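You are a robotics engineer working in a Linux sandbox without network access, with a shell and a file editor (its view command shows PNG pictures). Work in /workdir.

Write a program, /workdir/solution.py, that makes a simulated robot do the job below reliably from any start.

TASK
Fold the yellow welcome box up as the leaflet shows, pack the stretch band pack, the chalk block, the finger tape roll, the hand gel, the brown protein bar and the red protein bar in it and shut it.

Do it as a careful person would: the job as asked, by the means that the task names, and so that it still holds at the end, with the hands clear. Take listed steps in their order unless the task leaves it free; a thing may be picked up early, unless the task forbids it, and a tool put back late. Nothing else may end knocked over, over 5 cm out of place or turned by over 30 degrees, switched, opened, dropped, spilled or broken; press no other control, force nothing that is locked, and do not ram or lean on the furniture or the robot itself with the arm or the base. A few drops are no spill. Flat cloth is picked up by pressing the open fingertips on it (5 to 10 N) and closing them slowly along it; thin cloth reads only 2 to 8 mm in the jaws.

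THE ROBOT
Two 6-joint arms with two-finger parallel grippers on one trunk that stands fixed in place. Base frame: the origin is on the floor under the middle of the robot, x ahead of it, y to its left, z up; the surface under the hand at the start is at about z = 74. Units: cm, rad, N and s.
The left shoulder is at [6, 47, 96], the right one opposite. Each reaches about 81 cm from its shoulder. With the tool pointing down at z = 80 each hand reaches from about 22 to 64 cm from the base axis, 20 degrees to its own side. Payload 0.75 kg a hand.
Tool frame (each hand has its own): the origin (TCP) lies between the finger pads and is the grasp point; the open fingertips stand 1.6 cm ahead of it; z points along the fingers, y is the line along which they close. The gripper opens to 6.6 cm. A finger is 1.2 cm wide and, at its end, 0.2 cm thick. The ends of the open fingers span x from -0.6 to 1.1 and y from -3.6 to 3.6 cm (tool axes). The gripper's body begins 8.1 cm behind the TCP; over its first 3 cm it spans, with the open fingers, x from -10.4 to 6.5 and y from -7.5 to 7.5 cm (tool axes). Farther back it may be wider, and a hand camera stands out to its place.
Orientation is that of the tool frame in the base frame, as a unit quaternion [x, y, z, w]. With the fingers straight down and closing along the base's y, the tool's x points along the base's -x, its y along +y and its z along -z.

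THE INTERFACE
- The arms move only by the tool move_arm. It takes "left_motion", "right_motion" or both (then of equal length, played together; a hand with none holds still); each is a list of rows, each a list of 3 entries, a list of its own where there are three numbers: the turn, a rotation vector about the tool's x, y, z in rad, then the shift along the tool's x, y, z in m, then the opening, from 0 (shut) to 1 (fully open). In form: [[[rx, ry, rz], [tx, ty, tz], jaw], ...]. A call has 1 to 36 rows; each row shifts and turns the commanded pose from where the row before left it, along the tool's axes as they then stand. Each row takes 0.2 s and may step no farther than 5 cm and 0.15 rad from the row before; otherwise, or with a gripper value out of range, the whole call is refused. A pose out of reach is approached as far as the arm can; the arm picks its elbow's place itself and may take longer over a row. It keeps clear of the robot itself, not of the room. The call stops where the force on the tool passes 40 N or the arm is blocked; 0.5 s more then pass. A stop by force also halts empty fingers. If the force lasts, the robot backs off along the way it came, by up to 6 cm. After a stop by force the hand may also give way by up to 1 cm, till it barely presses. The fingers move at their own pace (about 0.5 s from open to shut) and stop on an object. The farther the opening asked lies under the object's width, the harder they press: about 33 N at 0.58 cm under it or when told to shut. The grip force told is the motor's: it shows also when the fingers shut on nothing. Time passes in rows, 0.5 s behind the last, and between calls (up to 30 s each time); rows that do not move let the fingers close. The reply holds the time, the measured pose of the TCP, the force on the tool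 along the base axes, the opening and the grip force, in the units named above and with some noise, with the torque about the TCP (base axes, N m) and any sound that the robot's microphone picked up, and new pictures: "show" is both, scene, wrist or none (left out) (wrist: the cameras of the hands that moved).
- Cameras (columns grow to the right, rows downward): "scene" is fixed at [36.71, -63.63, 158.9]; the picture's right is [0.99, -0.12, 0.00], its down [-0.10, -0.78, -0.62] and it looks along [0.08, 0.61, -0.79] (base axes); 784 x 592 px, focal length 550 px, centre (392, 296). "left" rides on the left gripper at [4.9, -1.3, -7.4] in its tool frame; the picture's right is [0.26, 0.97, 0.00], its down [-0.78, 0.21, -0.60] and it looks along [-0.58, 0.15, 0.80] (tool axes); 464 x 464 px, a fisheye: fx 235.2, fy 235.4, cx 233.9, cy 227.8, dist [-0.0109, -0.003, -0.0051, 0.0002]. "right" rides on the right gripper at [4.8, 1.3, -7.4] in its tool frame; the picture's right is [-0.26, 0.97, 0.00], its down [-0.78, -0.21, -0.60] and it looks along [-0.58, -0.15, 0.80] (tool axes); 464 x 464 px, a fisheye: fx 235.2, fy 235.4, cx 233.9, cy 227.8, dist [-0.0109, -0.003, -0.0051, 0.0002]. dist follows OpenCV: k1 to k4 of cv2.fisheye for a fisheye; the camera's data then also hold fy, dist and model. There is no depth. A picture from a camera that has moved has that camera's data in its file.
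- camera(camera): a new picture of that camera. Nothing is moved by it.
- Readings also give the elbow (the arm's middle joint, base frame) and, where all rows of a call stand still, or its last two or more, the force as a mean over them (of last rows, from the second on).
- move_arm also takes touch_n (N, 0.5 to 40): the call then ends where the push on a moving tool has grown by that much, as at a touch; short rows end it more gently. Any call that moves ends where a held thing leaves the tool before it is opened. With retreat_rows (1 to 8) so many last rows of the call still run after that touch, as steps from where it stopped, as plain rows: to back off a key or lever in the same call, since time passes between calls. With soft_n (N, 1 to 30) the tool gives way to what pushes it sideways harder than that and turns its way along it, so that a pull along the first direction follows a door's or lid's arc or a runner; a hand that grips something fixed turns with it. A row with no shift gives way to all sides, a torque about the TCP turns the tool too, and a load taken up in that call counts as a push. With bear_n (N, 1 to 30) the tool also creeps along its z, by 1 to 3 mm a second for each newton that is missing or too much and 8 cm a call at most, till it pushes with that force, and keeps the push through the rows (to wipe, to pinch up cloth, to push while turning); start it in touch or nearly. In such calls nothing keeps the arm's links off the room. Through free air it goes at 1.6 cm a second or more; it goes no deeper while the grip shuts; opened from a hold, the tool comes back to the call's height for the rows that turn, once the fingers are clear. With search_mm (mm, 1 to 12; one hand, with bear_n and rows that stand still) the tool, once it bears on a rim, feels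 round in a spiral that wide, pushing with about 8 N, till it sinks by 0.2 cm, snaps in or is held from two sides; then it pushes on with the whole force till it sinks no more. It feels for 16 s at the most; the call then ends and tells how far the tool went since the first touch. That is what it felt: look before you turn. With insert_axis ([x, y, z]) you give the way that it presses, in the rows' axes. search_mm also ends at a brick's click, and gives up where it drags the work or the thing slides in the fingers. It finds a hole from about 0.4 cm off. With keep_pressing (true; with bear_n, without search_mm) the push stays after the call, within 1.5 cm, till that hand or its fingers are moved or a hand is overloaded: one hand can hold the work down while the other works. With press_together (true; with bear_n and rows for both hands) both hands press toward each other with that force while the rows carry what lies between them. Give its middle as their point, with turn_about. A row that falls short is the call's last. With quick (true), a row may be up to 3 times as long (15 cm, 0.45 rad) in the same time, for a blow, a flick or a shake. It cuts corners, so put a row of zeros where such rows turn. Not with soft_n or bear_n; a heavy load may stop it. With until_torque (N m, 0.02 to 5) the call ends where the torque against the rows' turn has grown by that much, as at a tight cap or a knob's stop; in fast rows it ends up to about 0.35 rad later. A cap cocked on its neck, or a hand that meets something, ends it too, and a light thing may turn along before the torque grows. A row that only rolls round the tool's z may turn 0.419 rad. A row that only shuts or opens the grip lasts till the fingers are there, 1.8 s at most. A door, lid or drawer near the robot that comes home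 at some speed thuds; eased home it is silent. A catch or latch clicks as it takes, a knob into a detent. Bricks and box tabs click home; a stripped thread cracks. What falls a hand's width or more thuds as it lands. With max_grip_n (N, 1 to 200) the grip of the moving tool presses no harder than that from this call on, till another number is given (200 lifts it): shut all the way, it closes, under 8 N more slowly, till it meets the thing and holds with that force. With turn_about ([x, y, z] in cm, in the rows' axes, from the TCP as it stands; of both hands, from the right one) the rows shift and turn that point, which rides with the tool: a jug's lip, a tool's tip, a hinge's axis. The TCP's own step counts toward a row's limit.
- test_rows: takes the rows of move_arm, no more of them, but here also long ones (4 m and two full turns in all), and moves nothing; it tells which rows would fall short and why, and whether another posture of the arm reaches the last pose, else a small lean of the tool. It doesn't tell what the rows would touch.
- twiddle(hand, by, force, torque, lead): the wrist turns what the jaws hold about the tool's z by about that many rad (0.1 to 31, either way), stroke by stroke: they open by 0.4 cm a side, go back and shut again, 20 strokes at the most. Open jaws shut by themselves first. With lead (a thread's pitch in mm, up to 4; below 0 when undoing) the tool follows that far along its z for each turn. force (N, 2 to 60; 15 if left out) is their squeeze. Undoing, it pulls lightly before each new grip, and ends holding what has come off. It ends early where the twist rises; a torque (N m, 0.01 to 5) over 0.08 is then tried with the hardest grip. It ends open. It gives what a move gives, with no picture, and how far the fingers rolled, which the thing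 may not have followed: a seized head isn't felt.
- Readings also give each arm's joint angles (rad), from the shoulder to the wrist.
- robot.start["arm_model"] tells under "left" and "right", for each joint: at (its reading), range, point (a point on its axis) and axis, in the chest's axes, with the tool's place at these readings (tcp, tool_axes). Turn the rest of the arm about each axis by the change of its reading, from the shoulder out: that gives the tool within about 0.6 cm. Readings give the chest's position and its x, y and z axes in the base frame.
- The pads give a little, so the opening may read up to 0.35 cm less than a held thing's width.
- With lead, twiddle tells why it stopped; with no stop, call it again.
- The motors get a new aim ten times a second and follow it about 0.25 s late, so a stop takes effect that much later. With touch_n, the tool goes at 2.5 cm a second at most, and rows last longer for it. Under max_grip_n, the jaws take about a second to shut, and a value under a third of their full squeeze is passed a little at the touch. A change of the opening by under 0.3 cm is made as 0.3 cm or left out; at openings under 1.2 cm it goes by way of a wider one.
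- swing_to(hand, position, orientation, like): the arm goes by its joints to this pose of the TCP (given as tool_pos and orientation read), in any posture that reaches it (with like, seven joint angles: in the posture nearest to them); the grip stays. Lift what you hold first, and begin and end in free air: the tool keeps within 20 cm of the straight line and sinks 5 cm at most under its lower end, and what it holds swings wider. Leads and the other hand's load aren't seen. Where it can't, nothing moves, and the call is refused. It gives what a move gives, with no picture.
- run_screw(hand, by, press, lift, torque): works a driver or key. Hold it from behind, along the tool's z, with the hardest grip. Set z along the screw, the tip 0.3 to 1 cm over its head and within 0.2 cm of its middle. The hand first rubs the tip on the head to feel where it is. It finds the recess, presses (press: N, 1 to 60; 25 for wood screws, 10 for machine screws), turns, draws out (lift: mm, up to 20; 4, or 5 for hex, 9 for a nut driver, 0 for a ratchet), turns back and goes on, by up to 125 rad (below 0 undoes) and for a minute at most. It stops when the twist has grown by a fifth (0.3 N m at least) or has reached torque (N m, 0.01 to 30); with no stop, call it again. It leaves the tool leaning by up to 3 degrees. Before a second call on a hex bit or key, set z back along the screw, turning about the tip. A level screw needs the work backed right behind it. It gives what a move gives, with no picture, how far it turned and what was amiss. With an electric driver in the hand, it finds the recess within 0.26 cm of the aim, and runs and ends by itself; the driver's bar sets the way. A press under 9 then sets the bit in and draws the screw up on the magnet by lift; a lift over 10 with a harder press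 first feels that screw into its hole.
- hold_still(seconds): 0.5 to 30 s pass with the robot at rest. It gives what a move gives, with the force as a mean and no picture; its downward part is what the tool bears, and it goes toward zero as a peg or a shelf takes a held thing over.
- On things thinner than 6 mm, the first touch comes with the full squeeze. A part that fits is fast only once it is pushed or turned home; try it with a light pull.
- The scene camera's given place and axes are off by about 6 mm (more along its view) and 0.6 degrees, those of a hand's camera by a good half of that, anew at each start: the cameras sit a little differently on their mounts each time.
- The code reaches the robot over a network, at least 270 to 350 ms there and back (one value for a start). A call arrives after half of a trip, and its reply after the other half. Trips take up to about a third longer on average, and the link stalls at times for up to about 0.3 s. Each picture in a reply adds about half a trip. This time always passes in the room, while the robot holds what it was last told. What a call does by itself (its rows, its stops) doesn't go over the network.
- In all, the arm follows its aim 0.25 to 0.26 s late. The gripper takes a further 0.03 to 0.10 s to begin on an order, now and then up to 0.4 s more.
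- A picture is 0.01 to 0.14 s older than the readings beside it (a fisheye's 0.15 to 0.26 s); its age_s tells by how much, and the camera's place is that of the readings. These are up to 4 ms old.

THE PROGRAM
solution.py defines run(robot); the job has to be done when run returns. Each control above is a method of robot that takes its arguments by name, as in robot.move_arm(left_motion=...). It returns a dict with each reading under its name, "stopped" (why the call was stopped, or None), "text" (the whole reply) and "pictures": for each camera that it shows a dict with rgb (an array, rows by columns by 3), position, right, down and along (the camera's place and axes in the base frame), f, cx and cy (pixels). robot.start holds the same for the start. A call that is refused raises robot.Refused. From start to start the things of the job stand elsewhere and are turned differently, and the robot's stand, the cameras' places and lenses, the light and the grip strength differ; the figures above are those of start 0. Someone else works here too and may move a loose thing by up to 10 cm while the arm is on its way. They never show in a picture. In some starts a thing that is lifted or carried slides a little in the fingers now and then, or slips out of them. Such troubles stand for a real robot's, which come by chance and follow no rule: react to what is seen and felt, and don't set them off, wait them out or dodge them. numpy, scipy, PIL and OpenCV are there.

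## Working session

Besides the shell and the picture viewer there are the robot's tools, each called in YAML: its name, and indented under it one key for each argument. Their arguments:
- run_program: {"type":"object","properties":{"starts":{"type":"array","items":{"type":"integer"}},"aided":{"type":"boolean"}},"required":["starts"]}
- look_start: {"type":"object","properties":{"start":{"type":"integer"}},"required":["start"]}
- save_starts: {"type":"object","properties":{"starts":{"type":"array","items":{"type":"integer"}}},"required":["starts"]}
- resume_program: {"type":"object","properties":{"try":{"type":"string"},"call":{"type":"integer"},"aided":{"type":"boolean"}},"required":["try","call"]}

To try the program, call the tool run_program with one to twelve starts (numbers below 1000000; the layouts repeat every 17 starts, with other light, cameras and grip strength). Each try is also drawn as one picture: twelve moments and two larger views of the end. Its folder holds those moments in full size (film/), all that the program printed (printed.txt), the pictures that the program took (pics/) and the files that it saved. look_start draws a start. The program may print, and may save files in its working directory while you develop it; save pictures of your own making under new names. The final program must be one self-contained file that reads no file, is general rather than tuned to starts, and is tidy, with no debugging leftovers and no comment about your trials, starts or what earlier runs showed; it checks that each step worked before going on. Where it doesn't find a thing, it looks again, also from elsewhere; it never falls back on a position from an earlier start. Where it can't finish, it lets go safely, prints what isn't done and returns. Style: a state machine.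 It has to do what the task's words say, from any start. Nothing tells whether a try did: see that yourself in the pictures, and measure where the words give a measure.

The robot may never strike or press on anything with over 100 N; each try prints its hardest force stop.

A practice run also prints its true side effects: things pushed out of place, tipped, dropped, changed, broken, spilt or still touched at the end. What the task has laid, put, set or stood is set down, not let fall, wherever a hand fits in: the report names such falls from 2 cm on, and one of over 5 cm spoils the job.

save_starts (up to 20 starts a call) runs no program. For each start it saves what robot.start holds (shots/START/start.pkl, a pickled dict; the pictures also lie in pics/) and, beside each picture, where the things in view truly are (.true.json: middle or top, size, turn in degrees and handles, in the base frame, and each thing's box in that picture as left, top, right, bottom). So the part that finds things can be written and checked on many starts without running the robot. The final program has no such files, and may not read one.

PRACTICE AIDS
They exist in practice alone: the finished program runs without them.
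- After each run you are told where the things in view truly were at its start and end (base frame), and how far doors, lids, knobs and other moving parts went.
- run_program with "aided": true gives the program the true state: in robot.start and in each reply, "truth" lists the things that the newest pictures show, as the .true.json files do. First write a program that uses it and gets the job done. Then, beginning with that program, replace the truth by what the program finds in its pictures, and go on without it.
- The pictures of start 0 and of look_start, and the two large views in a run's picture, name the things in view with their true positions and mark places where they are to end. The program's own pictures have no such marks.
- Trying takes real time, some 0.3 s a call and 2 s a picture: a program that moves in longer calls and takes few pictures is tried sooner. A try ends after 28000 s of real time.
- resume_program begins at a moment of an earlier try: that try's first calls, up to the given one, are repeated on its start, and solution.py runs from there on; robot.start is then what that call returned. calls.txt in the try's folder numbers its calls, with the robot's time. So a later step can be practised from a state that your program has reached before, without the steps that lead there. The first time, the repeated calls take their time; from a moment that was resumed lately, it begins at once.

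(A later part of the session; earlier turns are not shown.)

```bash
cd /workdir && cat dev/hands.py
```

```text
DIG = 15.0
FINGER_BALL_COUNT = 2 * len(FINGER_BALLS)


class Hands:
    """Both hands and what they know of the box: getting about, looking, sliding the card and holding it down."""

    def __init__(self, robot):
        self.rig = Rig(robot)
        self.left, self.right = self.rig.arms
        self.box = flat_box(40, -8, 0)
        self.holder = None
        self.ease = 0.0

    def other(self, arm):
        return self.right if arm is self.left else self.left

    def move(self, ways, **options):
        if not self.rig.move(ways, **options):
            raise Setback('an arm was stopped')

    def go(self, arm, *way, **options):
        self.move({arm: way}, **options)

    def note_folds(self, folds):
        self.box = self.box.folded(folds)

    def lift(self, arm):
        if arm is self.holder:
            self.holder = None
        self.rig.go(arm, Pose(), above(Pose(*arm.aim, arm.jaw), self.box))
        if arm.lost:
            self.rig.swing(arm, arm.R, arm.p + UP * 1.5)

    def travel(self, arm, pose):
        """Go to a pose over the top of everything; the other hand makes room if it is in the way."""
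        if arm.lost or arm is self.holder:
            self.lift(arm)
        start, goal = above(Pose(*arm.aim, arm.jaw), self.box), above(pose, self.box)
        q0, q1 = arm.kin.inverse(start.R, start.p, arm.q)[0], arm.kin.solve(goal.R, goal.p)[0]
        stages = np.linspace(0, 1, 3 + int(np.abs(q1 - q0).max() / 0.27))[1:-1]
        way = [start] + [above(Pose(*arm.kin.forward(q0 + (q1 - q0) * t), pose.jaw), self.box) for t in stages] + [goal, pose]
        other = self.other(arm)
        if gap_between(balls(arm, way[1:]), balls(other, [Pose(*other.aim, other.jaw)])) < 0.7:
            self.park(other)
        self.go(arm, *way, turn=0.14)

    def park(self, arm):
        p = np.array([33, np.sign(arm.kin.shoulder[1]) * 32, TABLE + 20])
        if np.linalg.norm(arm.aim[1] - p) > 1:
            self.travel(arm, Pose(tool_axes(-UP, x=-level(p - arm.kin.shoulder)), p, FULL_OPENING))

    def sight_blank(self, arm):
        """Fits of the flat blank in pictures from several postures, for the calibration."""
        self.park(self.other(arm))
        side, shots, mounts = np.sign(arm.kin.shoulder[1]), [], []
        for (u, v, z), lean, bank, roll in (((0, 5, 15), 10, 0, 0), ((-8, 2, 11), 0, 15, 60),
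                                            ((6, 8, 12), 30, -15, -50), ((8, -6, 11), 35, 10, 30)):
            p = self.box(u, v * side - 6, z)
            away = level(p - arm.kin.shoulder)
            R = spin(away, bank * side) @ tool_axes(leaning(away, lean), x=-away) @ spin(UP, roll * side)
            beyond = np.linalg.norm(p - R[:, 2] * WRIST - arm.kin.shoulder) - ARM_REACH + 2.5
            self.travel(arm, Pose(R, p - away * max(beyond, 0), FULL_OPENING))
            picture = self.rig.picture(arm)
            shots.append((View(picture), arm.told[0], arm.q_now))
            mounts.append(find_mount(picture, arm))
        arm.camera_shift = np.median([mount for mount in mounts if mount is not None] or [np.zeros(3)], 0)
        sightings = []
        for view, R, q in shots:
            view.eye = view.eye + R @ arm.camera_shift
            seen, agreement, covariance = fit_outline(view, search_box([view], self.box, 4.5, 5), LOOSE)
            if agreement > 0.7:
                sightings.append((arm, q, seen, covariance))
        if len(sightings) < 3:
            raise Setback(f'the {arm.name} camera does not find the blank')
        arm.table_tint = table_tint([view for view, _, _ in shots], self.box)
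        return sightings

    def calibrate(self):
        for arm in self.rig.arms:
            arm.offset, arm.camera_turn = np.zeros(6), np.eye(3)
            arm.read(self.rig.reply)
            arm.rebase()
        self.box = calibrate(self.rig.arms, self.sight_blank(self.left) + self.sight_blank(self.right), self.box)
        for arm in self.rig.arms:
            arm.read(self.rig.reply)
            arm.rebase()

    def view(self, arm):
        return arm.view(self.rig.picture(arm))

    def view_down(self, arm, point, height=13):
        """A picture from over a point of the table."""
        away = level(point - arm.kin.shoulder)

        def poses(lean, back):
            return [Pose(tool_axes(leaning(away, lean), x=-away), point + UP * height + away * (4 - back), FULL_OPENING)]
        options = product(range(10, 50, 5), (0, 4, 8, 12))
        option = choose(lambda lean, back: lean / 100 + back / 10, candidates(arm, options, poses, self.box))
        self.travel(arm, poses(*option)[0])
        return self.view(arm)

    def locate(self, view, folds=()):
        """Bring the box's place and these folds up to date from a picture; tells how far the box has moved."""
        def fitted(box):
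            box, agreement, _ = fit_outline(view, box)
            for name in folds:
                box = box.folded({name: measure_fold(view, box, name)})
            if folds:
                box, agreement, _ = fit_outline(view, box, reaches=(10, 7, 5, 4))
            return agreement, flat_box(*box.p[:2], box.yaw, box.folds)
        agreement, box = fitted(self.box)
        if agreement < 0.6:
            better, elsewhere = fitted(search_box([view], self.box, 12, 30))
            if better > agreement + 0.15:
                agreement, box = better, elsewhere
        if agreement < 0.45:
            raise Setback('the box is not seen as expected')
        moved = max(np.linalg.norm(box(u, v) - self.box(u, v)) for u, v in product((-10, 10), (-8, 8)))
        self.box = box
        return moved

    def survey(self, arm, u, v, folds=()):
        self.locate(self.view_down(arm, self.box(u, v)), folds)

    def confirm(self, arm):
        """A last look before the hand goes to work."""
        if self.locate(self.view(arm)) > 2.0:
            raise Setback('the box has moved')

    def pressing(self, arm, point, lean, roll, bank=0.0, force=0.0):
        away = level(point - arm.kin.shoulder)
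        R = spin(away, bank) @ tool_axes(leaning(away, lean), x=-away) @ spin(UP, roll)
        return touching(R, point, force=-UP * force)

    def drag(self, goal, spots):
        """Slide the card to a goal with a fingertip of each hand on it, at spots {arm: (u, v)}."""
        start = self.box
        turn = (goal.yaw - start.yaw + 180) % 360 - 180
        stages = [flat_box(*(start.p + (goal.p - start.p) * t)[:2], start.yaw + turn * t, start.folds)
                  for t in np.linspace(0, 1, 9)]
        ways = {}
        for arm, spot in spots.items():
            def poses(lean, roll, stage=start):
                return [self.pressing(arm, stage(*spot, CARD), lean, roll)]
            option = choose(lambda lean, roll: lean / 200 - min(0, margins(arm, poses(lean, roll, goal), goal).min() - 1),
                            candidates(arm, product(range(10, 50, 5), (-30, 0, 30)), poses, start))
            first = poses(*option)[0]
            pull = unit(goal(*spot) - start(*spot)) * 2.2
            ways[arm] = [first] + [touching(first.R, stage(*spot, CARD - 0.1), force=pull * (k > 0) - UP * 5)
                                   for k, stage in enumerate(stages)]
            self.travel(arm, above(first, start))
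        self.confirm(self.right)
        self.move({arm: [raised(way[0], 1.0)] for arm, way in ways.items()})
        self.move({arm: way[:2] for arm, way in ways.items()}, step=0.6)
        self.move({arm: way[2:] for arm, way in ways.items()}, step=2.0)
        self.box = stages[-1]
        lifted = {arm: raised(Pose(arm.aim[0], arm.p, 0.0), 1.0) for arm in ways}
        self.move({arm: [pose, above(pose, self.box)] for arm, pose in lifted.items()})

    def place(self, x, y, yaw):
        """Bring the card to a place on the table, unless it lies there."""
        spots = {self.left: (0, 1) if self.box.folds['front'] > 10 else (-3, 12), self.right: (0, -22)}
        for slack in (1.0, 1.0, 1.3, 1.8):
            if np.linalg.norm(self.box.p[:2] - [x, y]) < slack and abs(self.box.yaw - yaw) < 2.5 * slack:
                return
            if slack < 1.8:
                self.drag(flat_box(x, y, yaw, self.box.folds), spots)
                self.survey(self.right, 0, -14)
        raise Setback('the card does not slide to its place')

    def set_to_work(self, arm, options, poses, skip, dislike, panel, unease, force, later=None):
        """Bring a hand over the start of its work, and press a flat panel down with the other where unease(point) is least."""
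        other, force = self.other(arm), force - self.ease
        corners = PANELS[panel].outline
        spots = product(*[np.linspace(low + 1.9, high - 1.9, 8) for low, high in zip(corners.min(0), corners.max(0))])
        points = [self.box(*spot, CARD) for spot in spots]
        works = candidates(arm, options, lambda *option: poses(*option, count=6), self.box, skip=skip)
        works = sorted((work for work in works if work.spare > TOO_TIGHT),
                       key=lambda work: dislike(*work.option) - min(work.spare, ENOUGH))[:24]
        uneases = {(work.option, k): unease(point, *work.option) for work in works for k, point in enumerate(points)}
        likely = sorted(range(len(points)), key=lambda k: min((uneases[work.option, k] for work in works), default=0)
                        + max(0, np.linalg.norm((points[k] - other.kin.shoulder)[:2]) - 67) / 3)[:21]

        def hold(k, lean, roll, bank, push=0.0):
            return self.pressing(other, points[k] - UP * 0.1 * (push > 0), lean, roll, bank, push)

        def cost(*values):
            option, (k, lean, roll, bank) = values[:-4], values[-4:]
            return dislike(*option) + uneases[option, k] + lean / 200 + abs(roll) / 500 + abs(bank) / 100
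        holds = candidates(other, product(likely, range(10, 48, 6), range(-90, 91, 30), (-15, 0, 15)),
                           lambda *option: [hold(*option, force)], later or self.box)
        values = choose(cost, works, holds)
        option, grip = values[:-4], values[-4:]
        self.travel(arm, above(poses(*option, count=6)[0], self.box))
        self.travel(other, raised(hold(*grip), 0.8))
        pressed = self.rig.go(other, hold(*grip), hold(*grip, force - 9), step=0.5, rest=1)
        missing = np.clip(force - np.linalg.norm(other.force), -5, 10)
        if not (pressed and self.rig.go(other, hold(*grip, force - 9 + missing))):
            self.ease = min(self.ease + 2, 6)
            raise Setback('the holding hand was stopped')
        self.holder = other
        self.confirm(arm)
        return option


class Folder(Hands):
    """The folds."""

    def start_flap(self, arm, name, along, tilt, lean, flip, width, jaw, thrust):
        """Raise a flat flap by friction, with a fingertip pushed hard against its edge, till the crease takes a set.

        Gives how far from its expected place the edge was felt, or None if the finger slipped off."""
        hinge, holder = Hinge(self.box, name), self.holder
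        R, outer = hinge.tool(arm, -tilt, lean, flip)

        def pose(angle, push, outside=0.0, down=0.0):
            lift = hinge.radial(angle + 90) * hinge.torque(angle, 0) / width * (push > 0)
            force = lift - hinge.radial(angle) * push - UP * down
            return touching(R, hinge.point(along, width + outside, angle, CARD / 2), jaw, outer, force)
        self.go(arm, raised(pose(0, 0, 1.2), 0.7))
        self.go(arm, pose(0, 0, 1.2, 3), pose(0, 5, -0.15, 3), step=0.7, rest=1)
        miss = arm.p - pose(0, 0).p
        felt = miss - hinge.axis * (miss @ hinge.axis)
        hinge.middle = hinge.middle + felt
        holding = Pose(load=holder.load)
        bracing = Pose(load=holding.load + np.r_[hinge.out * thrust * 0.3, 0, 0, 0])
        self.move({arm: [pose(0, 0, 0.5, 3), pose(0, 0, 0.5, DIG), pose(0, thrust, 0, DIG)],
                   holder: [holding] * 3 + [bracing]}, step=0.7)
        self.go(arm, *[pose(angle, thrust) for angle in (4, 14, 25, 36)], step=1.2)
        slipped = (arm.aim[1] - arm.p) @ hinge.radial(36) > 1.1
        self.move({arm: [pose(22, thrust / 2), pose(12, 0, 1.2)], holder: [holding]}, step=0.8)
        if slipped:
            return None
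        self.note_folds({name: np.degrees(0.9 / width)})
        return felt

    def sweep_poses(self, arm, name, peak, along, tilt, lean, flip, width, jaw, count):
        """Poses in which the outer finger's pad gets under a flap's raised edge and takes it over to a peak angle."""
        hinge, rest = Hinge(self.box, name), self.box.folds[name]
        R, outer = hinge.tool(arm, -tilt, lean, flip)
        flush = 88 - tilt
        first = min(width * np.sin(np.radians(min(rest, 90))), 1.7)
        poses = []
        for angle in np.linspace(rest, peak, count):
            depth = max(first, np.interp(angle, (30, flush), (0.0, 1.7)))
            tip = hinge.point(along, width, angle, CARD / 2) - hinge.radial(max(angle, flush)) * depth
            push = hinge.radial(angle + 90) * hinge.torque(angle, rest) / (width - depth * (angle > flush))
            thrust = -hinge.radial(angle) * np.interp(angle, (30, 60), (4, 0)) - UP * 3 * (tip[2] < TABLE + 0.3)
            poses.append(touching(R, tip, jaw, outer, push + thrust))
        return [Pose(R, poses[0].p + hinge.out * 1.2, jaw, poses[0].load * [0, 0, 1, 0, 0, 0])] + poses

    def fold_flap(self, arm, name, alongs, panel, peak, hold=31, width=None, press=0, dwell=0, jaw=FULL_OPENING, slant=10):
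        """Fold a flap about its level hinge to a peak angle, from which it springs back part of the way."""
        width = width or PANELS[name].width
        hinge = Hinge(self.box, name)

        def poses(*option, count):
            return self.sweep_poses(arm, name, peak, *option, width, jaw, count)

        def dislike(along, tilt, lean, flip):
            return alongs.index(along) / 10 + abs(tilt - slant) / 20 + lean / 100 - flip / 10

        def unease(point, along, *_):
            edge, lift = hinge.point(along, width, 0), hinge.torque(90, 0) / width
            centre = ((point * hold - edge * lift) / (hold - lift) - self.box.p) @ self.box.R
            tipping = (PANELS[panel].normals @ centre[:2] - PANELS[panel].offsets).max()
            return abs((point - edge) @ hinge.axis) / 12 + max(0, tipping + 0.7)
        option = self.set_to_work(arm, product(alongs, (slant, 15), range(0, 46, 5), (1, -1)), poses, carried_by(name),
                                  dislike, panel, unease, hold)
        for thrust in (10.0, 13.0, 16.0):
            felt = self.start_flap(arm, name, *option, width, jaw, thrust) if self.box.folds[name] < 3 else np.zeros(3)
            if felt is not None:
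                break
            self.lift(arm)
            self.confirm(arm)
        else:
            raise Setback(f'the finger slips off the {name}')
        way = [pose._replace(p=pose.p + felt) for pose in poses(*option, count=15)]
        self.go(arm, way[0], step=1.5)
        self.go(arm, *way[1:], step=0.8)
        if press:
            self.go(arm, Pose(load=arm.load * (1 + press / np.linalg.norm(arm.load[:3]))))
        if dwell:
            self.rig.wait(dwell)
        self.note_folds({name: max(self.box.folds[name], rest_after(peak))})
        self.go(arm, *[raised(pose, 0.3) for pose in poses(*option, count=5)[:0:-1]], step=1.5)
        self.lift(arm)

    def ear_poses(self, name, angles, z, flip):
        """Poses in which the jaws hold an ear by its top edge as it goes round its upright hinge."""
        hinge = Hinge(self.box.folded({PANELS[name].parent: 88}), name)
        return [with_tip_at(tool_axes(z, y=hinge.radial(angle + 90) * flip), 0.0, 0, hinge.point(0, 3.6, angle) + UP * 1.1)
                for angle in angles]

    def turn_ear(self, arm, name, peak):
        rest = self.box.folds[name]
        away = Hinge(self.box, name).middle - arm.kin.shoulder

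        def poses(lean, flip, count):
            way = self.ear_poses(name, np.linspace(rest, peak, count), leaning(away, lean), flip)
            return [way[0]._replace(jaw=4.5)] + way
        lean, flip = self.set_to_work(arm, product(range(0, 16, 5), (-1, 1)), poses, carried_by(PANELS[name].parent),
                                      lambda lean, flip: lean / 12, 'base',
                                      lambda point, *_: np.linalg.norm(point - self.box.p) / 20, 28)
        way = poses(lean, flip, count=13)
        self.go(arm, way[0], step=2)
        self.grip_card(arm, way[1], name)
        self.go(arm, *way[2:], step=1.0)
        self.rig.wait(10)
        self.note_folds({name: rest_after(peak)})
        back = self.ear_poses(name, np.linspace(peak, rest_after(peak), 6), leaning(away, lean), flip)
        self.go(arm, *back, back[-1]._replace(jaw=3.0), rest=2, step=1.5, max_grip_n=200)
        self.lift(arm)

    def grip_card(self, arm, pose, name):
        self.go(arm, pose, rest=3, max_grip_n=20)
        if not 0.1 < arm.opening < 0.8:
            raise Setback(f'the jaws miss the {name}')

    def roll_poses(self, arm, along, lean, count, last=243):
        """Poses in which the inner finger stands the front wall up and rolls the inner wall over, the outer one behind the wall."""
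        front = Hinge(self.box, 'front')
        rest = self.box.folds['front']
        poses = []
        for total in np.linspace(rest - 8, last, count):
            box = self.box.folded({'front': min(total, 91), 'rim': np.clip(total - 91, 0, 90), 'inner': max(total - 181, 0)})
            hinge, angle = Hinge(box, 'inner'), box.folds['inner']
            R, outer = front.tool(arm, -np.interp(total, (45, 110), (30, 0)), lean)
            point, push = hinge.point(along, 3.7, angle, CARD / 2), hinge.radial(angle + 90)
            tip = tip_against(R, -outer, point, push, hinge.radial(angle), 1.6 * (total < 130))
            span = (front.middle - tip) @ front.out + np.interp(total, (170, 215), (1.3, 0.25))
            force = (-front.out * np.interp(total, (rest, 91, 110, 150, 190), (0, 3, 4, 2, 0))
                     - UP * np.interp(total, (91, 120, 180, 205), (0, 6, 8, 10)))
            poses.append(with_tip_at(R, np.clip(span, 0, FULL_OPENING), -outer, tip, force))
        return poses

    def roll_front(self, arm):
        option = self.set_to_work(arm, product((0, -2, 2), range(0, 31, 5)),
                                  lambda *option, count: self.roll_poses(arm, *option, count + 3, 190), carried_by('front'),
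                                  lambda along, lean: abs(along) / 10 + lean / 100, 'base',
                                  lambda point, *_: abs((point - self.box.p) @ self.box.R[:, 0]) / 8, 31)
        way = self.roll_poses(arm, *option, 25)
        self.go(arm, way[0])
        self.go(arm, *way[1:19], step=0.9)
        self.lift(self.other(arm))
        self.go(arm, *way[19:], step=0.9)
        self.squeeze_front(arm)

    def squeeze_front(self, arm):
        """With the jaws astride the front wall: bring the inner wall upright and draw its tabs into their slots."""
        hinge = Hinge(self.box, 'front')
        arm.rebase()
        tip = arm.p + arm.R[:, 2] * 1.6
        p = arm.p + hinge.out * ((hinge.middle - tip) @ hinge.out - 0.33) + UP * (TABLE + 1.4 - tip[2])
        self.go(arm, Pose(p=p, jaw=0.0), rest=4, step=0.3)
        arm.rebase()
        self.rig.go(arm, Pose(load=np.r_[-UP * 25, 0, 0, 0]), rest=2)
        self.rig.go(arm, Pose(), Pose(jaw=FULL_OPENING), rest=1)
        self.note_folds({name: 90.0 for name in ('front', 'rim', 'inner', 'near side', 'far side', 'near front ear', 'far front ear')})
        self.lift(arm)

    def press_rim(self, arm, along):
        def poses(lean, force=0.0):
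            R = tool_axes(leaning(-self.box.R[:, 1], lean), x=self.box.R[:, 1])
            return [touching(R, self.box(along, 8.05, 5.85), force=-UP * force)]
        option = choose(lambda lean: lean / 10, candidates(arm, product(range(0, 30, 5)), poses, self.box, skip=carried_by('front')))
        self.travel(arm, above(poses(*option)[0], self.box))
        self.confirm(arm)
        self.go(arm, raised(poses(*option)[0], 0.8))
        self.rig.settle(arm)
        self.rig.go(arm, *poses(*option), *poses(*option, force=22.0), step=0.5, rest=1)
        self.lift(arm)

    def pinch_poses(self, arm, angles, along, lean):
        """Poses in which the jaws hold the tuck flap as the lid and back wall rise by these angles."""
        poses = []
        for angle in angles:
            lid = min(angle * 0.6, 17)
            box = self.box.folded({'back': angle - lid * 0.75, 'lid': lid})
            R, _ = Hinge(box.folded({'back': 0}), 'lid').tool(arm, angle + box.folds['tuck'] - 90, lean)
            poses.append(with_tip_at(R, 0.0, 0, Hinge(box, 'tuck').point(along, 2.6, box.folds['tuck'])))
        return poses

    def lid_poses(self, arm, states):
        """Poses in which the shut fingers push on the lid's outside, for back wall and lid angles and depths from its edge."""
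        away = level(level(self.box(0, -10) - arm.kin.shoulder) + self.box.R[:, 1])
        poses = []
        for back, lid, depth in states:
            R = tool_axes(leaning(away, np.interp(back + lid, (40, 120), (35, 46))), x=-away)
            hinge = Hinge(self.box.folded({'back': back}), 'lid')
            point, push = hinge.point(0, hinge.width - depth, lid, CARD / 2), hinge.radial(lid + 90)
            tips = [tip_against(R, finger, point, push, hinge.radial(lid), depth) for finger in (-1, 1)]
            poses.append(with_tip_at(R, 0.0, 0, min(tips, key=lambda tip: tip @ push), push))
        return poses

    def behind(self, pose, distance):
        return Pose(pose.R, pose.p - self.box.R[:, 1] * distance, pose.jaw)

    def raise_back(self, arm):
        """Lift the lid by its tuck flap till a finger fits under it, then push it on till the back wall stands."""
        def pinch(along, lean, count):
            way = self.pinch_poses(arm, np.linspace(0, 60, count), along, lean)
            return [way[0]._replace(jaw=5.0)] + way
        option = self.set_to_work(arm, product((0, 3), range(0, 31, 10)), pinch, carried_by('back'),
                                  lambda along, lean: along / 10 + lean / 100, 'base',
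                                  lambda point, *_: np.linalg.norm(point - self.box(0, 3)) / 8, 16,
                                  self.box.folded({'back': 90, 'lid': 22}))
        if self.box.folds['back'] < 10:
            way = pinch(*option, count=9)
            self.go(arm, way[0]._replace(p=way[0].p - way[0].R[:, 2] * 4), way[0], step=2)
            self.grip_card(arm, way[1], 'tuck flap')
            self.go(arm, *way[2:], step=1.5)
            self.go(arm, *way[8:3:-1], way[4]._replace(jaw=5.0), rest=2, max_grip_n=200)
            self.note_folds({'back': 18, 'lid': 0})
            self.lift(arm)
        way = self.lid_poses(arm, [(8, 0, 1.5), (18, 2, 2), (30, 5, 2.5), (45, 8, 3.5), (60, 10, 6), (75, 12, 8), (88, 13, 8), (90, 17, 8)])
        self.travel(arm, self.behind(way[0], 6))
        self.go(arm, *way, step=1.5)
        self.rig.wait(3)
        self.note_folds({'back': 45, 'lid': 0})
        self.go(arm, *way[:1:-1], self.behind(way[2], 7), step=2.5)

    def brace_pose(self, end, height):
        """The pose in which the open fingertips touch the front (1) or back (-1) wall from outside."""
        outward = self.box.R[:, 1] * end
        R = tool_axes(leaning(-outward, 47), x=outward)
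        return Pose(R, self.box(0, end * 8.8, height) - R @ np.array([-0.1, 0, 1.6]), FULL_OPENING)

    def corner_pose(self, lid, tuck, push=0.0, hover=0.0):
        """The pose in which one fingertip lies on the lid and the other on the tuck flap, astride their crease."""
        hinge = Hinge(self.box.folded({'back': 90, 'lid': lid}), 'tuck')
        upper, lower = hinge.point(0, -2.6, 0, CARD / 2 + hover), hinge.point(0, 2.6, tuck, CARD / 2)
        R = tool_axes(np.cross(unit(upper - lower), hinge.axis), x=-self.box.R[:, 0])
        force = hinge.radial(tuck + 90) * push + hinge.up * (hover < 0.5)
        return Pose(R, (upper + lower) / 2 - R @ lowest_corner(R), np.linalg.norm(upper - lower), np.r_[force, 0, 0, 0])

    def tuck_lid_in(self, front, rear):
        """One hand brings the lid over; the other takes it by its corner and leads the tuck flap in behind the front wall."""
        self.travel(front, self.behind(raised(self.brace_pose(1, 3.2), 6), -2))
        self.confirm(front)
        brace = self.brace_pose(1, 3.2)
        self.go(front, self.behind(brace, -1), self.behind(brace, -0.1), step=1.5)
        low = min(self.box.folds['back'] - 10, 28)
        way = self.lid_poses(rear, [(low, 0, 2.5), (45, 8, 3.5), (60, 18, 5), (75, 28, 6), (86, 38, 7), (90, 48, 7), (90, 55, 8), (90, 61, 8)])
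        self.travel(rear, self.behind(way[0], 6))
        self.note_folds({'back': 90, 'lid': 61})
        self.go(rear, *way, step=1.5)
        tuck = self.box.folds['tuck']
        corner = self.corner_pose(62, tuck, hover=0.8)
        self.go(front, self.behind(raised(brace, 3), -5), self.behind(raised(corner, 3), -9), self.behind(raised(corner, 3), -2))
        self.go(front, corner, self.corner_pose(65, tuck + 4, 0.5, 0.3), step=1)
        brace = self.brace_pose(-1, 1.5)
        self.go(rear, self.behind(raised(way[-1], 2), 6), self.behind(raised(brace, 5), 5), self.behind(brace, 2))
        self.go(rear, brace, step=0.7)
        states = [(66, 90, 2.5), (67, 112, 5), (73, 112, 5), (79, 112, 5), (81, 85, 0)]
        way = [self.corner_pose(*state) for state in states]
        self.go(front, *way, self.behind(raised(way[-1], 1), -2), self.behind(raised(way[-1], 5), -3), step=0.6)
        self.note_folds({'back': 88, 'lid': 83, 'tuck': 90})
        self.go(rear, self.behind(brace, 3), self.behind(raised(brace, 9), 7))

    def press_lid(self, arm):
        """Press the lid down with one finger till the other one rests on the front wall."""
        def pose(force=0.0):
            return touching(tool_axes(-UP, x=-self.box.R[:, 0]), self.box(0, 6.7, 5.8), 3.0, force=-UP * force)
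        self.travel(arm, above(pose(), self.box))
        self.go(arm, raised(pose(), 2.6))
        self.go(arm, pose(), pose(8), step=0.6, rest=2)
        self.note_folds({'back': 88, 'lid': 92})
        self.lift(arm)
```

```bash
cd /workdir && cat dev/job.py dev/packer.py dev/dbg.py
```

```text
SIDES_PLACE, FRONT_PLACE, LID_PLACE, PACKING_PLACE = (42.5, -5, -18), (38, -6.5, 11), (43.5, 6.8, 0), (41, 3.5, 0)
EAR_ORDER = ('far back ear', 'near back ear', 'far front ear', 'near front ear')
TRIES = 5


class Job:
    """The state machine: each state does one step, checks it, and gives the state that follows."""

    def __init__(self, robot):
        self.robot = robot
        self.hands = Packer(robot)
        self.left, self.right = self.hands.left, self.hands.right
        self.state = self.find_blank
        self.peaks = {'far side': 143, 'near side': 143, 'tuck': 112, 'far wing': 155, 'near wing': 156}
        self.calibrated = self.locked = self.shut = False
        self.unsure = None

    @property
    def folds(self):
        return self.hands.box.folds

    def run(self):
        setbacks = 0
        while self.state:
            try:
                if setbacks:
                    self.recover()
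                self.state, setbacks = self.state(), 0
            except (Setback, self.robot.Refused) as trouble:
                setbacks += 1
                print(f'{self.state.__name__}: {trouble}')
                if setbacks >= TRIES:
                    self.state = None if self.state == self.give_up else self.give_up
                    setbacks = TRIES - 2

    def let_go(self):
        hands = self.hands
        if hands.set_down:
            hands.put_down(self.left)
        for arm in sorted(hands.rig.arms, key=lambda arm: arm is hands.holder):
            if arm.jaw < 1 and arm.opening > 0.1:
                hands.rig.go(arm, Pose(jaw=3.0), rest=2, max_grip_n=200)
            hands.lift(arm)

    def recover(self):
        """Get both hands clear and look afresh."""
        self.let_go()
        self.hands.overviews.clear()
        if self.calibrated and self.state != self.give_up:
            self.hands.survey(*(self.unsure or (self.left, 0, 2)))

    def find_blank(self):
        hands = self.hands
        view = View(self.robot.camera(camera='scene')['pictures']['scene'])
        found = search_box([view], flat_box(40, -8, 0), 27, 180)
        box, agreement, _ = fit_outline(view, found, (2, 2, 0.3, 0.01, 0.01, 0.15), (12, 9, 7, 5, 4, 4))
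        if agreement < 0.45:
            hands.park(self.left)
            hands.park(self.right)
            raise Setback('the blank is not to be seen')
        hands.box = flat_box(*box.p[:2], box.yaw)
        return self.calibrate

    def calibrate(self):
        try:
            self.hands.calibrate()
        except Setback:
            self.find_blank()
            raise
        self.calibrated = True
        return self.crease_sides

    def crease(self, arm, name, alongs, panel, wanted, seen_from, **how):
        """Fold a flap and see that it stays folded far enough; if not, the next try takes it farther."""
        self.unsure = (arm, *seen_from, [name])
        self.hands.fold_flap(arm, name, alongs, panel, self.peaks[name], **how)
        self.hands.survey(*self.unsure)
        if self.folds[name] < wanted:
            self.peaks[name] += min((wanted + 3 - self.folds[name]) * 1.3, 8) * (self.folds[name] > wanted - 25)
            raise Setback(f'the {name} springs back too far')
        self.unsure = None

    def crease_sides(self):
        for name, arm, u in (('far side', self.right, 4), ('near side', self.left, -4)):
            if self.folds[name] < 79:
                self.hands.place(*SIDES_PLACE)
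                self.crease(arm, name, [3, 5, 0], 'base', 79, (u, 0), press=6, dwell=10)
                return self.crease_sides
        return self.turn_ears

    def turn_ears(self):
        for name in EAR_ORDER:
            if self.folds[name] < 80:
                arm = self.right if 'back' in name else self.left
                self.hands.place(*FRONT_PLACE)
                self.unsure = (arm, 0, 0, [name])
                self.hands.turn_ear(arm, name, 150)
                self.hands.locate(self.hands.view(arm), [name])
                if self.folds[name] < 80:
                    raise Setback(f'the {name} is not turned in')
                self.unsure = None
                return self.turn_ears
        return self.crease_rim

    def crease_rim(self):
        self.hands.place(*FRONT_PLACE)
        self.hands.fold_flap(self.left, 'rim', [0, 2, -2], 'front', 55, width=6.0, jaw=3.2, slant=20)
        self.hands.note_folds({'front': 8, 'rim': 0, 'inner': 0})
        return self.raise_front

    def raise_front(self):
        self.hands.fold_flap(self.left, 'front', [0, 2, -2], 'base', 90, width=11.2, slant=20)
        return self.roll_front

    def roll_front(self):
        self.hands.roll_front(self.left)
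        return self.lock_front

    def lock_front(self):
        for along in (0, 5, -5):
            if self.hands.rig.clicks < 2:
                self.hands.press_rim(self.left, along)
        self.hands.survey(self.left, 0, 3, ['front'])
        if self.folds['front'] < 84:
            raise Setback('the front wall is not locked')
        self.hands.note_folds({'front': 90})
        self.locked = True
        return self.crease_lid_flaps

    def crease_lid_flaps(self):
        for name, alongs, wanted, seen_from, hold, dwell in (('tuck', [3, 5, 1], 55, (0, -26), 32, 3),
                                                             ('far wing', [-1.8, 0], 88, (3, -22), 28, 10),
                                                             ('near wing', [1.8, 0], 88, (-3, -22), 28, 10)):
            if self.folds[name] < wanted:
                self.hands.place(*LID_PLACE)
                self.crease(self.right, name, alongs, 'lid', wanted, seen_from, hold=hold, dwell=dwell)
                return self.crease_lid_flaps
        return self.raise_back

    def raise_back(self):
        hands = self.hands
        if self.folds['back'] < 10:
            hands.place(*PACKING_PLACE)
        self.unsure = (self.left, 0, 0, ['back'])
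        hands.raise_back(self.right)
        hands.park(self.right)
        hands.survey(*self.unsure)
        if self.folds['back'] < 25:
            raise Setback('the back wall does not stay up')
        self.unsure = None
        return self.pack

    def pack(self):
        hands = self.hands
        for thing in THINGS:
            if thing not in hands.packed:
                hands.carry(self.left, thing, *hands.seek(self.left, thing))
                if not hands.is_packed(self.left, thing):
                    raise Setback(f'the {thing.name} does not lie at its place in the box')
                hands.packed.append(thing)
                return self.pack
        return self.shut_lid

    def shut_lid(self):
        hands = self.hands
        hands.survey(self.left, 0, 2, ['back'])
        hands.tuck_lid_in(self.left, self.right)
        hands.press_lid(self.left)
        return self.check_lid

    def check_lid(self):
        hands = self.hands
        hands.survey(self.left, 0, 0, ['lid'])
        self.shut = True
        return self.finish

    def finish(self):
        self.hands.park(self.left)
        self.hands.park(self.right)
        print('The box is folded, packed and shut.')

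    def give_up(self):
        missing = [thing.name for thing in THINGS if thing not in self.hands.packed]
        print('Not done:', '; '.join(['the box is not folded up'] * (not self.locked)
                                     + [f'the {name} is not packed' for name in missing] + ['the lid is not shut']))
        self.hands.park(self.left)
        self.hands.park(self.right)


def run(robot):
    Job(robot).run()


class Packer(Folder):
    """Finding the things, and carrying them into the box."""

    def __init__(self, robot):
        super().__init__(robot)
        self.overviews = {}
        self.packed = []
        self.set_down = None

    def lies_at(self, view, thing, near=None, misfit=1.2):
        """Where the view shows the thing, on the table, on the box's floor or on what is packed; None if it does not."""
        found = []
        for floor in (TABLE, TABLE + CARD, TABLE + CARD + 2.25):
            found += [lying for lying in find_thing(view, self.left.table_tint, thing, floor)
                      if lying.misfit < misfit and self.support(lying, thing) == floor
                      and (near is None or np.linalg.norm((lying.p - near.p)[:2]) < 2.0)]
        return min(found, key=lambda lying: lying.misfit, default=None)

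    def support(self, lying, thing):
        """The height of what bears a thing at this place."""
        u, v, _ = (lying.p - self.box.p) @ self.box.R
        if abs(u) > 10.6 or abs(v) > 8.6:
            return TABLE
        slots = [(other.slot, other.size) for other in self.packed if other.slot[2] == 0]
        on_top = thing.slot[2] > 0 or any(abs(u - slot[0]) < size[0] / 2 and abs(v - slot[1]) < size[1] / 2 for slot, size in slots)
        return TABLE + CARD + 2.25 if on_top else TABLE + CARD

    def seek(self, arm, thing):
        """Look for a thing in front of the box, then around and in it; a second picture from over it must agree."""
        for spot in ((-6, 25), (9, 25), (0, 2), (-10, 12), (15, 12), (0, 33), (19, 24), (16, 0), (-14, 0)):
            if spot not in self.overviews:
                self.overviews[spot] = self.view_down(arm, self.box(*spot), 17)
            rough = self.lies_at(self.overviews[spot], thing, misfit=2.0)
            if rough:
                view = self.view_down(arm, rough.p * [1, 1, 0] + UP * TABLE + level(rough.p - arm.kin.shoulder) * -4, 15)
                lying = self.lies_at(view, thing, rough)
                if lying:
                    return lying, [view, *self.overviews.values()]
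        raise Setback(f'the {thing.name} is not to be seen')

    def carry(self, arm, thing, lying, views):
        width = thing.size[1]
        room = room_around(views, arm.table_tint, lying, thing)

        def poses(turn, flip, lean):
            return [grasp_pose(lying, turn, lean, min(width + 1.5, FULL_OPENING)),
                    grasp_pose(slot_in(self.box, thing), flip, lean, width + 0.6)]

        def dislike(turn, flip, lean):
            pick = poses(turn, flip, lean)[0]
            roll = 1 + level(pick.R[:, 0]) @ level(pick.p - arm.kin.shoulder)
            return abs(lean - 10) / 40 + roll / 3 + flip / 360 - min(room(balls(arm, [pick])[0, :FINGER_BALL_COUNT]), 0.5) / 2
        options = product(range(0, 360, thing.symmetry), (0, 180), range(-20, 31, 5))
        turn, flip, lean = choose(dislike, candidates(arm, options, poses, self.box, far=max(FAR_LIMIT, lying.p[0] + 4)))
        self.travel(arm, above(poses(turn, flip, lean)[0], self.box))
        seen = self.lies_at(self.view(arm), thing, lying)
        if seen is None:
            raise Setback(f'the {thing.name} has moved')
        twist = (seen.heading - lying.heading + thing.symmetry / 2) % thing.symmetry - thing.symmetry / 2
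        lying = Lying(seen.p, lying.heading + twist * (thing.symmetry >= 90))
        pick = poses(turn, flip, lean)[0]
        self.lower(arm, pick)
        self.go(arm, Pose(jaw=0.0), rest=3, max_grip_n=thing.squeeze)
        self.set_down = pick
        if abs(arm.opening - width) > 0.6:
            raise Setback(f'the jaws miss the {thing.name}')
        self.travel(arm, above(poses(turn, flip, lean)[1], self.box)._replace(jaw=0.0))
        view = self.view(arm)
        if abs(arm.opening - width) > 0.8:
            raise Setback(f'the {thing.name} has slipped out of the jaws')
        self.locate(view)
        put = poses(turn, flip, lean)[1]
        self.set_down = put._replace(p=put.p - self.slide(arm, view, thing, pick, lying))
        self.put_down(arm)

    def slide(self, arm, view, thing, pick, lying):
        """How far a held thing has slid along the jaws."""
        held = arm.p + arm.R @ ((lying.p - pick.p) @ pick.R)
        along = level(arm.R[:, 0])
        for seen in find_thing(view, arm.table_tint, thing, held[2])[:1]:
            if seen.misfit < 0.8 and 0.8 < np.linalg.norm(seen.p - held) < 3:
                return along * ((seen.p - held) @ along)
        return np.zeros(3)

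    def lower(self, arm, pose):
        self.go(arm, above(pose, self.box), above(pose, self.box, 0.4))
        self.rig.settle(arm)
        self.go(arm, pose, step=0.9)

    def put_down(self, arm):
        """Set what the jaws hold down at the place meant for it, and let go."""
        pose = self.set_down._replace(jaw=0.0)
        if arm.opening > 1 and np.linalg.norm(arm.p - pose.p) > 1:
            if np.linalg.norm((arm.p - pose.p)[:2]) > 4 or arm.lost:
                self.travel(arm, above(pose, self.box))
            self.lower(arm, pose)
        self.set_down = None
        self.rig.go(arm, Pose(jaw=min(arm.opening + 0.7, FULL_OPENING)), rest=1)
        self.rig.go(arm, above(Pose(*arm.aim), self.box), Pose(jaw=FULL_OPENING), step=2, max_grip_n=200)

    def is_packed(self, arm, thing):
        slot = slot_in(self.box, thing)
        for view_of in (self.view, lambda arm: self.view_down(arm, slot.p * [1, 1, 0] + UP * TABLE, 13)):
            for seen in find_thing(view_of(arm), arm.table_tint, thing, slot.p[2]):
                u, v, _ = (seen.p - slot.p) @ self.box.R
                if seen.misfit < 1.5 and abs(u) < 1.3 + 1.2 * (thing.slot[2] > 0) and abs(v) < 1.3:
                    return True
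        return False

import pickle, copy, traceback, time
np.set_printoptions(precision=2, suppress=True, linewidth=200)
LOG=[]; TRUTH={}; MARKS={}; BASE=[0]; DBG={}; OUT=[]; COUNT=[0]
_print=print
def log(*a,end='\n'): OUT.append(' '.join(str(np.round(x,2) if isinstance(x,float) else x) for x in a)+end)
def print(*a): log('!!',N(),*a); _print(N(),*a)
def short(n): return n.replace('yellow welcome box','').strip().replace('right ','near ').replace('left ','far ').replace('wall top','rim').replace(' wall','').replace('lid flap','tuck').replace('lid ','')
def N(): return '#%d'%(BASE[0]+COUNT[0])
class Counted:
    def __init__(s,r): s.r=r; s.start=r.start; s.Refused=r.Refused
    def __getattr__(s,k):
        f=getattr(s.r,k)
        def call(**kw):
            if SHOW[0] and k=='move_arm': kw['show']='both'
            COUNT[0]+=1; reply=f(**kw)
            if 'truth' in reply: TRUTH.update({short(t['name']):t for t in reply['truth']})
            return reply
        return call
SHOW=[False]; JOB=[None]
_take=Rig.take
def _t(self,reply):
    r=_take(self,reply); h=JOB[0].hands
    LOG.append(dict(reply,n=BASE[0]+COUNT[0],box=(h.box.R,h.box.p,dict(h.box.folds)),aim={a.name:a.aim for a in self.arms},cal={a.name:(a.offset,a.camera_shift,a.camera_turn,a.table_tint) for a in self.arms}))
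    if reply['stopped']: print('STOP',reply['stopped'][:130])
    for l in reply['text'].split('\n'):
        if 'heard' in l: log(N(),l[-110:])
        if 'out of reach' in l: print(l[-110:])
    return r
Rig.take=_t
_move=Rig.move
def _m(self,ways,**o):
    r=_move(self,ways,**o)
    who=[f.name for f in traceback.extract_stack() if f.name not in('_m','go','move','<module>')][-1]
    if who not in('travel','picture','lift','settle'):
        log(N(),who,*['%s d %s F %s op %.2f'%(a.name[0],a.p-a.aim[1],np.round(a.force),a.opening) for a in ways],tru() if SHOW[0] else '')
    return r
Rig.move=_m
def tru():
    t={short(t['name']):t for t in JOB[0].hands.rig.reply.get('truth',[])}; b=t.get('')
    return 'T %s %s'%(b and '%.1f %.1f %.0f/%d'%(*b['centre'][:2],(b['yaw']+360)%360-180,b['tilt']),' '.join('%s=%.0f'%(''.join(w[0] for w in k.split()) if ' ' in k else k,v['now']) for k,v in sorted(t.items()) if 'now' in v and abs(v['now'])>0.7))
_fit=fit_outline
def fit_outline(*a,**k):
    r=_fit(*a,**k); DBG.setdefault('q',[]).append(round(r[1],2)); return r
_locate=Hands.locate
def _l(s,view,folds=()):
    DBG['q']=[]
    try: return _locate(s,view,folds)
    finally: b=s.box; log(N(),'  V',b.p[:2],'%.1f'%b.yaw,'q',*DBG['q'],{k:round(b.folds[k]) for k in folds},tru())
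Hands.locate=_l
_cal=Hands.calibrate
def _c(s):
    DBG['q']=[]
    try: _cal(s)
    finally: log(N(),'cal',DBG.get('cal'),*DBG['q'],s.box.p,s.box.yaw,tru())
Hands.calibrate=_c
_choose=choose
def choose(dislike,*groups):
    t0=time.process_time(); v=_choose(dislike,*groups); k=0; sp=[]
    for g in groups:
        n=len(g[0].option); sp+=[c.spare for c in g if list(c.option)==v[k:k+n]][:1]; k+=n
    who=traceback.extract_stack()[-2].name
    if who not in('view_down',): log(N(),'  choose',who,v,np.array(sp),'%.1fs'%(time.process_time()-t0))
    return v
_lies=Packer.lies_at
def _li(s,view,thing,near=None,misfit=1.2):
    r=_lies(s,view,thing,near,misfit); t=TRUTH.get(thing.name)
    log(N(),'  I',thing.name[:6],r and (r.p,round(r.heading),round(float(r.misfit),1)),'T',t and (t['centre'],t['yaw'],t.get('tilt'))); return r
Packer.lies_at=_li
def mark(job,name):
    h=job.hands; k=name; i=1
    while k in MARKS: i+=1; k='%s%d'%(name,i)
    MARKS[k]=copy.deepcopy(dict(call=BASE[0]+COUNT[0],truth=TRUTH,box=(h.box.R,h.box.p,dict(h.box.folds)),holder=h.holder and h.holder.name,clicks=h.rig.clicks,
        ease=h.ease,packed=[t.name for t in h.packed],state=name,job={k:v for k,v in job.__dict__.items() if k not in('robot','hands','left','right','state','unsure')},
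        arms=[({k:v for k,v in a.__dict__.items() if k!='kin'},a.kin.__dict__) for a in h.rig.arms]))
    log('== MARK',k,N(),'t=%.0f'%h.rig.reply.get('time_s',0))
def restore(robot,m):
    job=object.__new__(Job); h=job.hands=object.__new__(Packer); g=h.rig=object.__new__(Rig); job.robot=g.robot=robot; g.reply=robot.start; arms=[]
    for d,k in m['arms']:
        a=object.__new__(Arm); a.__dict__.update(d); a.kin=object.__new__(Kinematics); a.kin.__dict__.update(k); arms.append(a)
    g.arms=tuple(arms); g.left,g.right=h.left,h.right=job.left,job.right=arms; h.box=Box(*m['box']); TRUTH.update(m['truth']); BASE[0]=m['call']
    h.holder=m['holder'] and getattr(h,m['holder']); g.clicks=m['clicks']; h.ease=m['ease']; h.packed=[t for t in THINGS if t.name in m['packed']]; h.overviews={}; h.set_down=None
    job.__dict__.update(m['job']); job.unsure=None; job.state=getattr(job,m['state']); JOB[0]=job
    return job
def resume(robot,run,name): return restore(robot,pickle.load(open('/workdir/runs/%s/marks.pkl'%run,'rb'))[name])
def _wrap(name):
    f=getattr(Job,name)
    def g(self):
        if self.state.__name__==name:
            if name==STOP_AT: return None
            mark(self,name); SHOW[0]=name in SHOW_IN
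        return f(self)
    g.__name__=name; setattr(Job,name,g)
for _n in [n for n,f in Job.__dict__.items() if callable(f) and n not in('__init__','run','let_go','recover','crease') and f.__code__.co_argcount==1]: _wrap(_n)
RESUME=None; STOP_AT=None; SHOW_IN=(); SCRIPT=None
def run(robot):
    robot=Counted(robot)
    try:
        if RESUME: job=resume(robot,*RESUME)
        else:
            TRUTH.update({short(t['name']):t for t in robot.start.get('truth',[])}); job=JOB[0]=Job(robot)
        SCRIPT(job) if SCRIPT else job.run()
    finally:
        pickle.dump([robot.start]+LOG,open('log.pkl','wb')); pickle.dump(MARKS,open('marks.pkl','wb')); open('dbg.txt','w').write(''.join(OUT))
```

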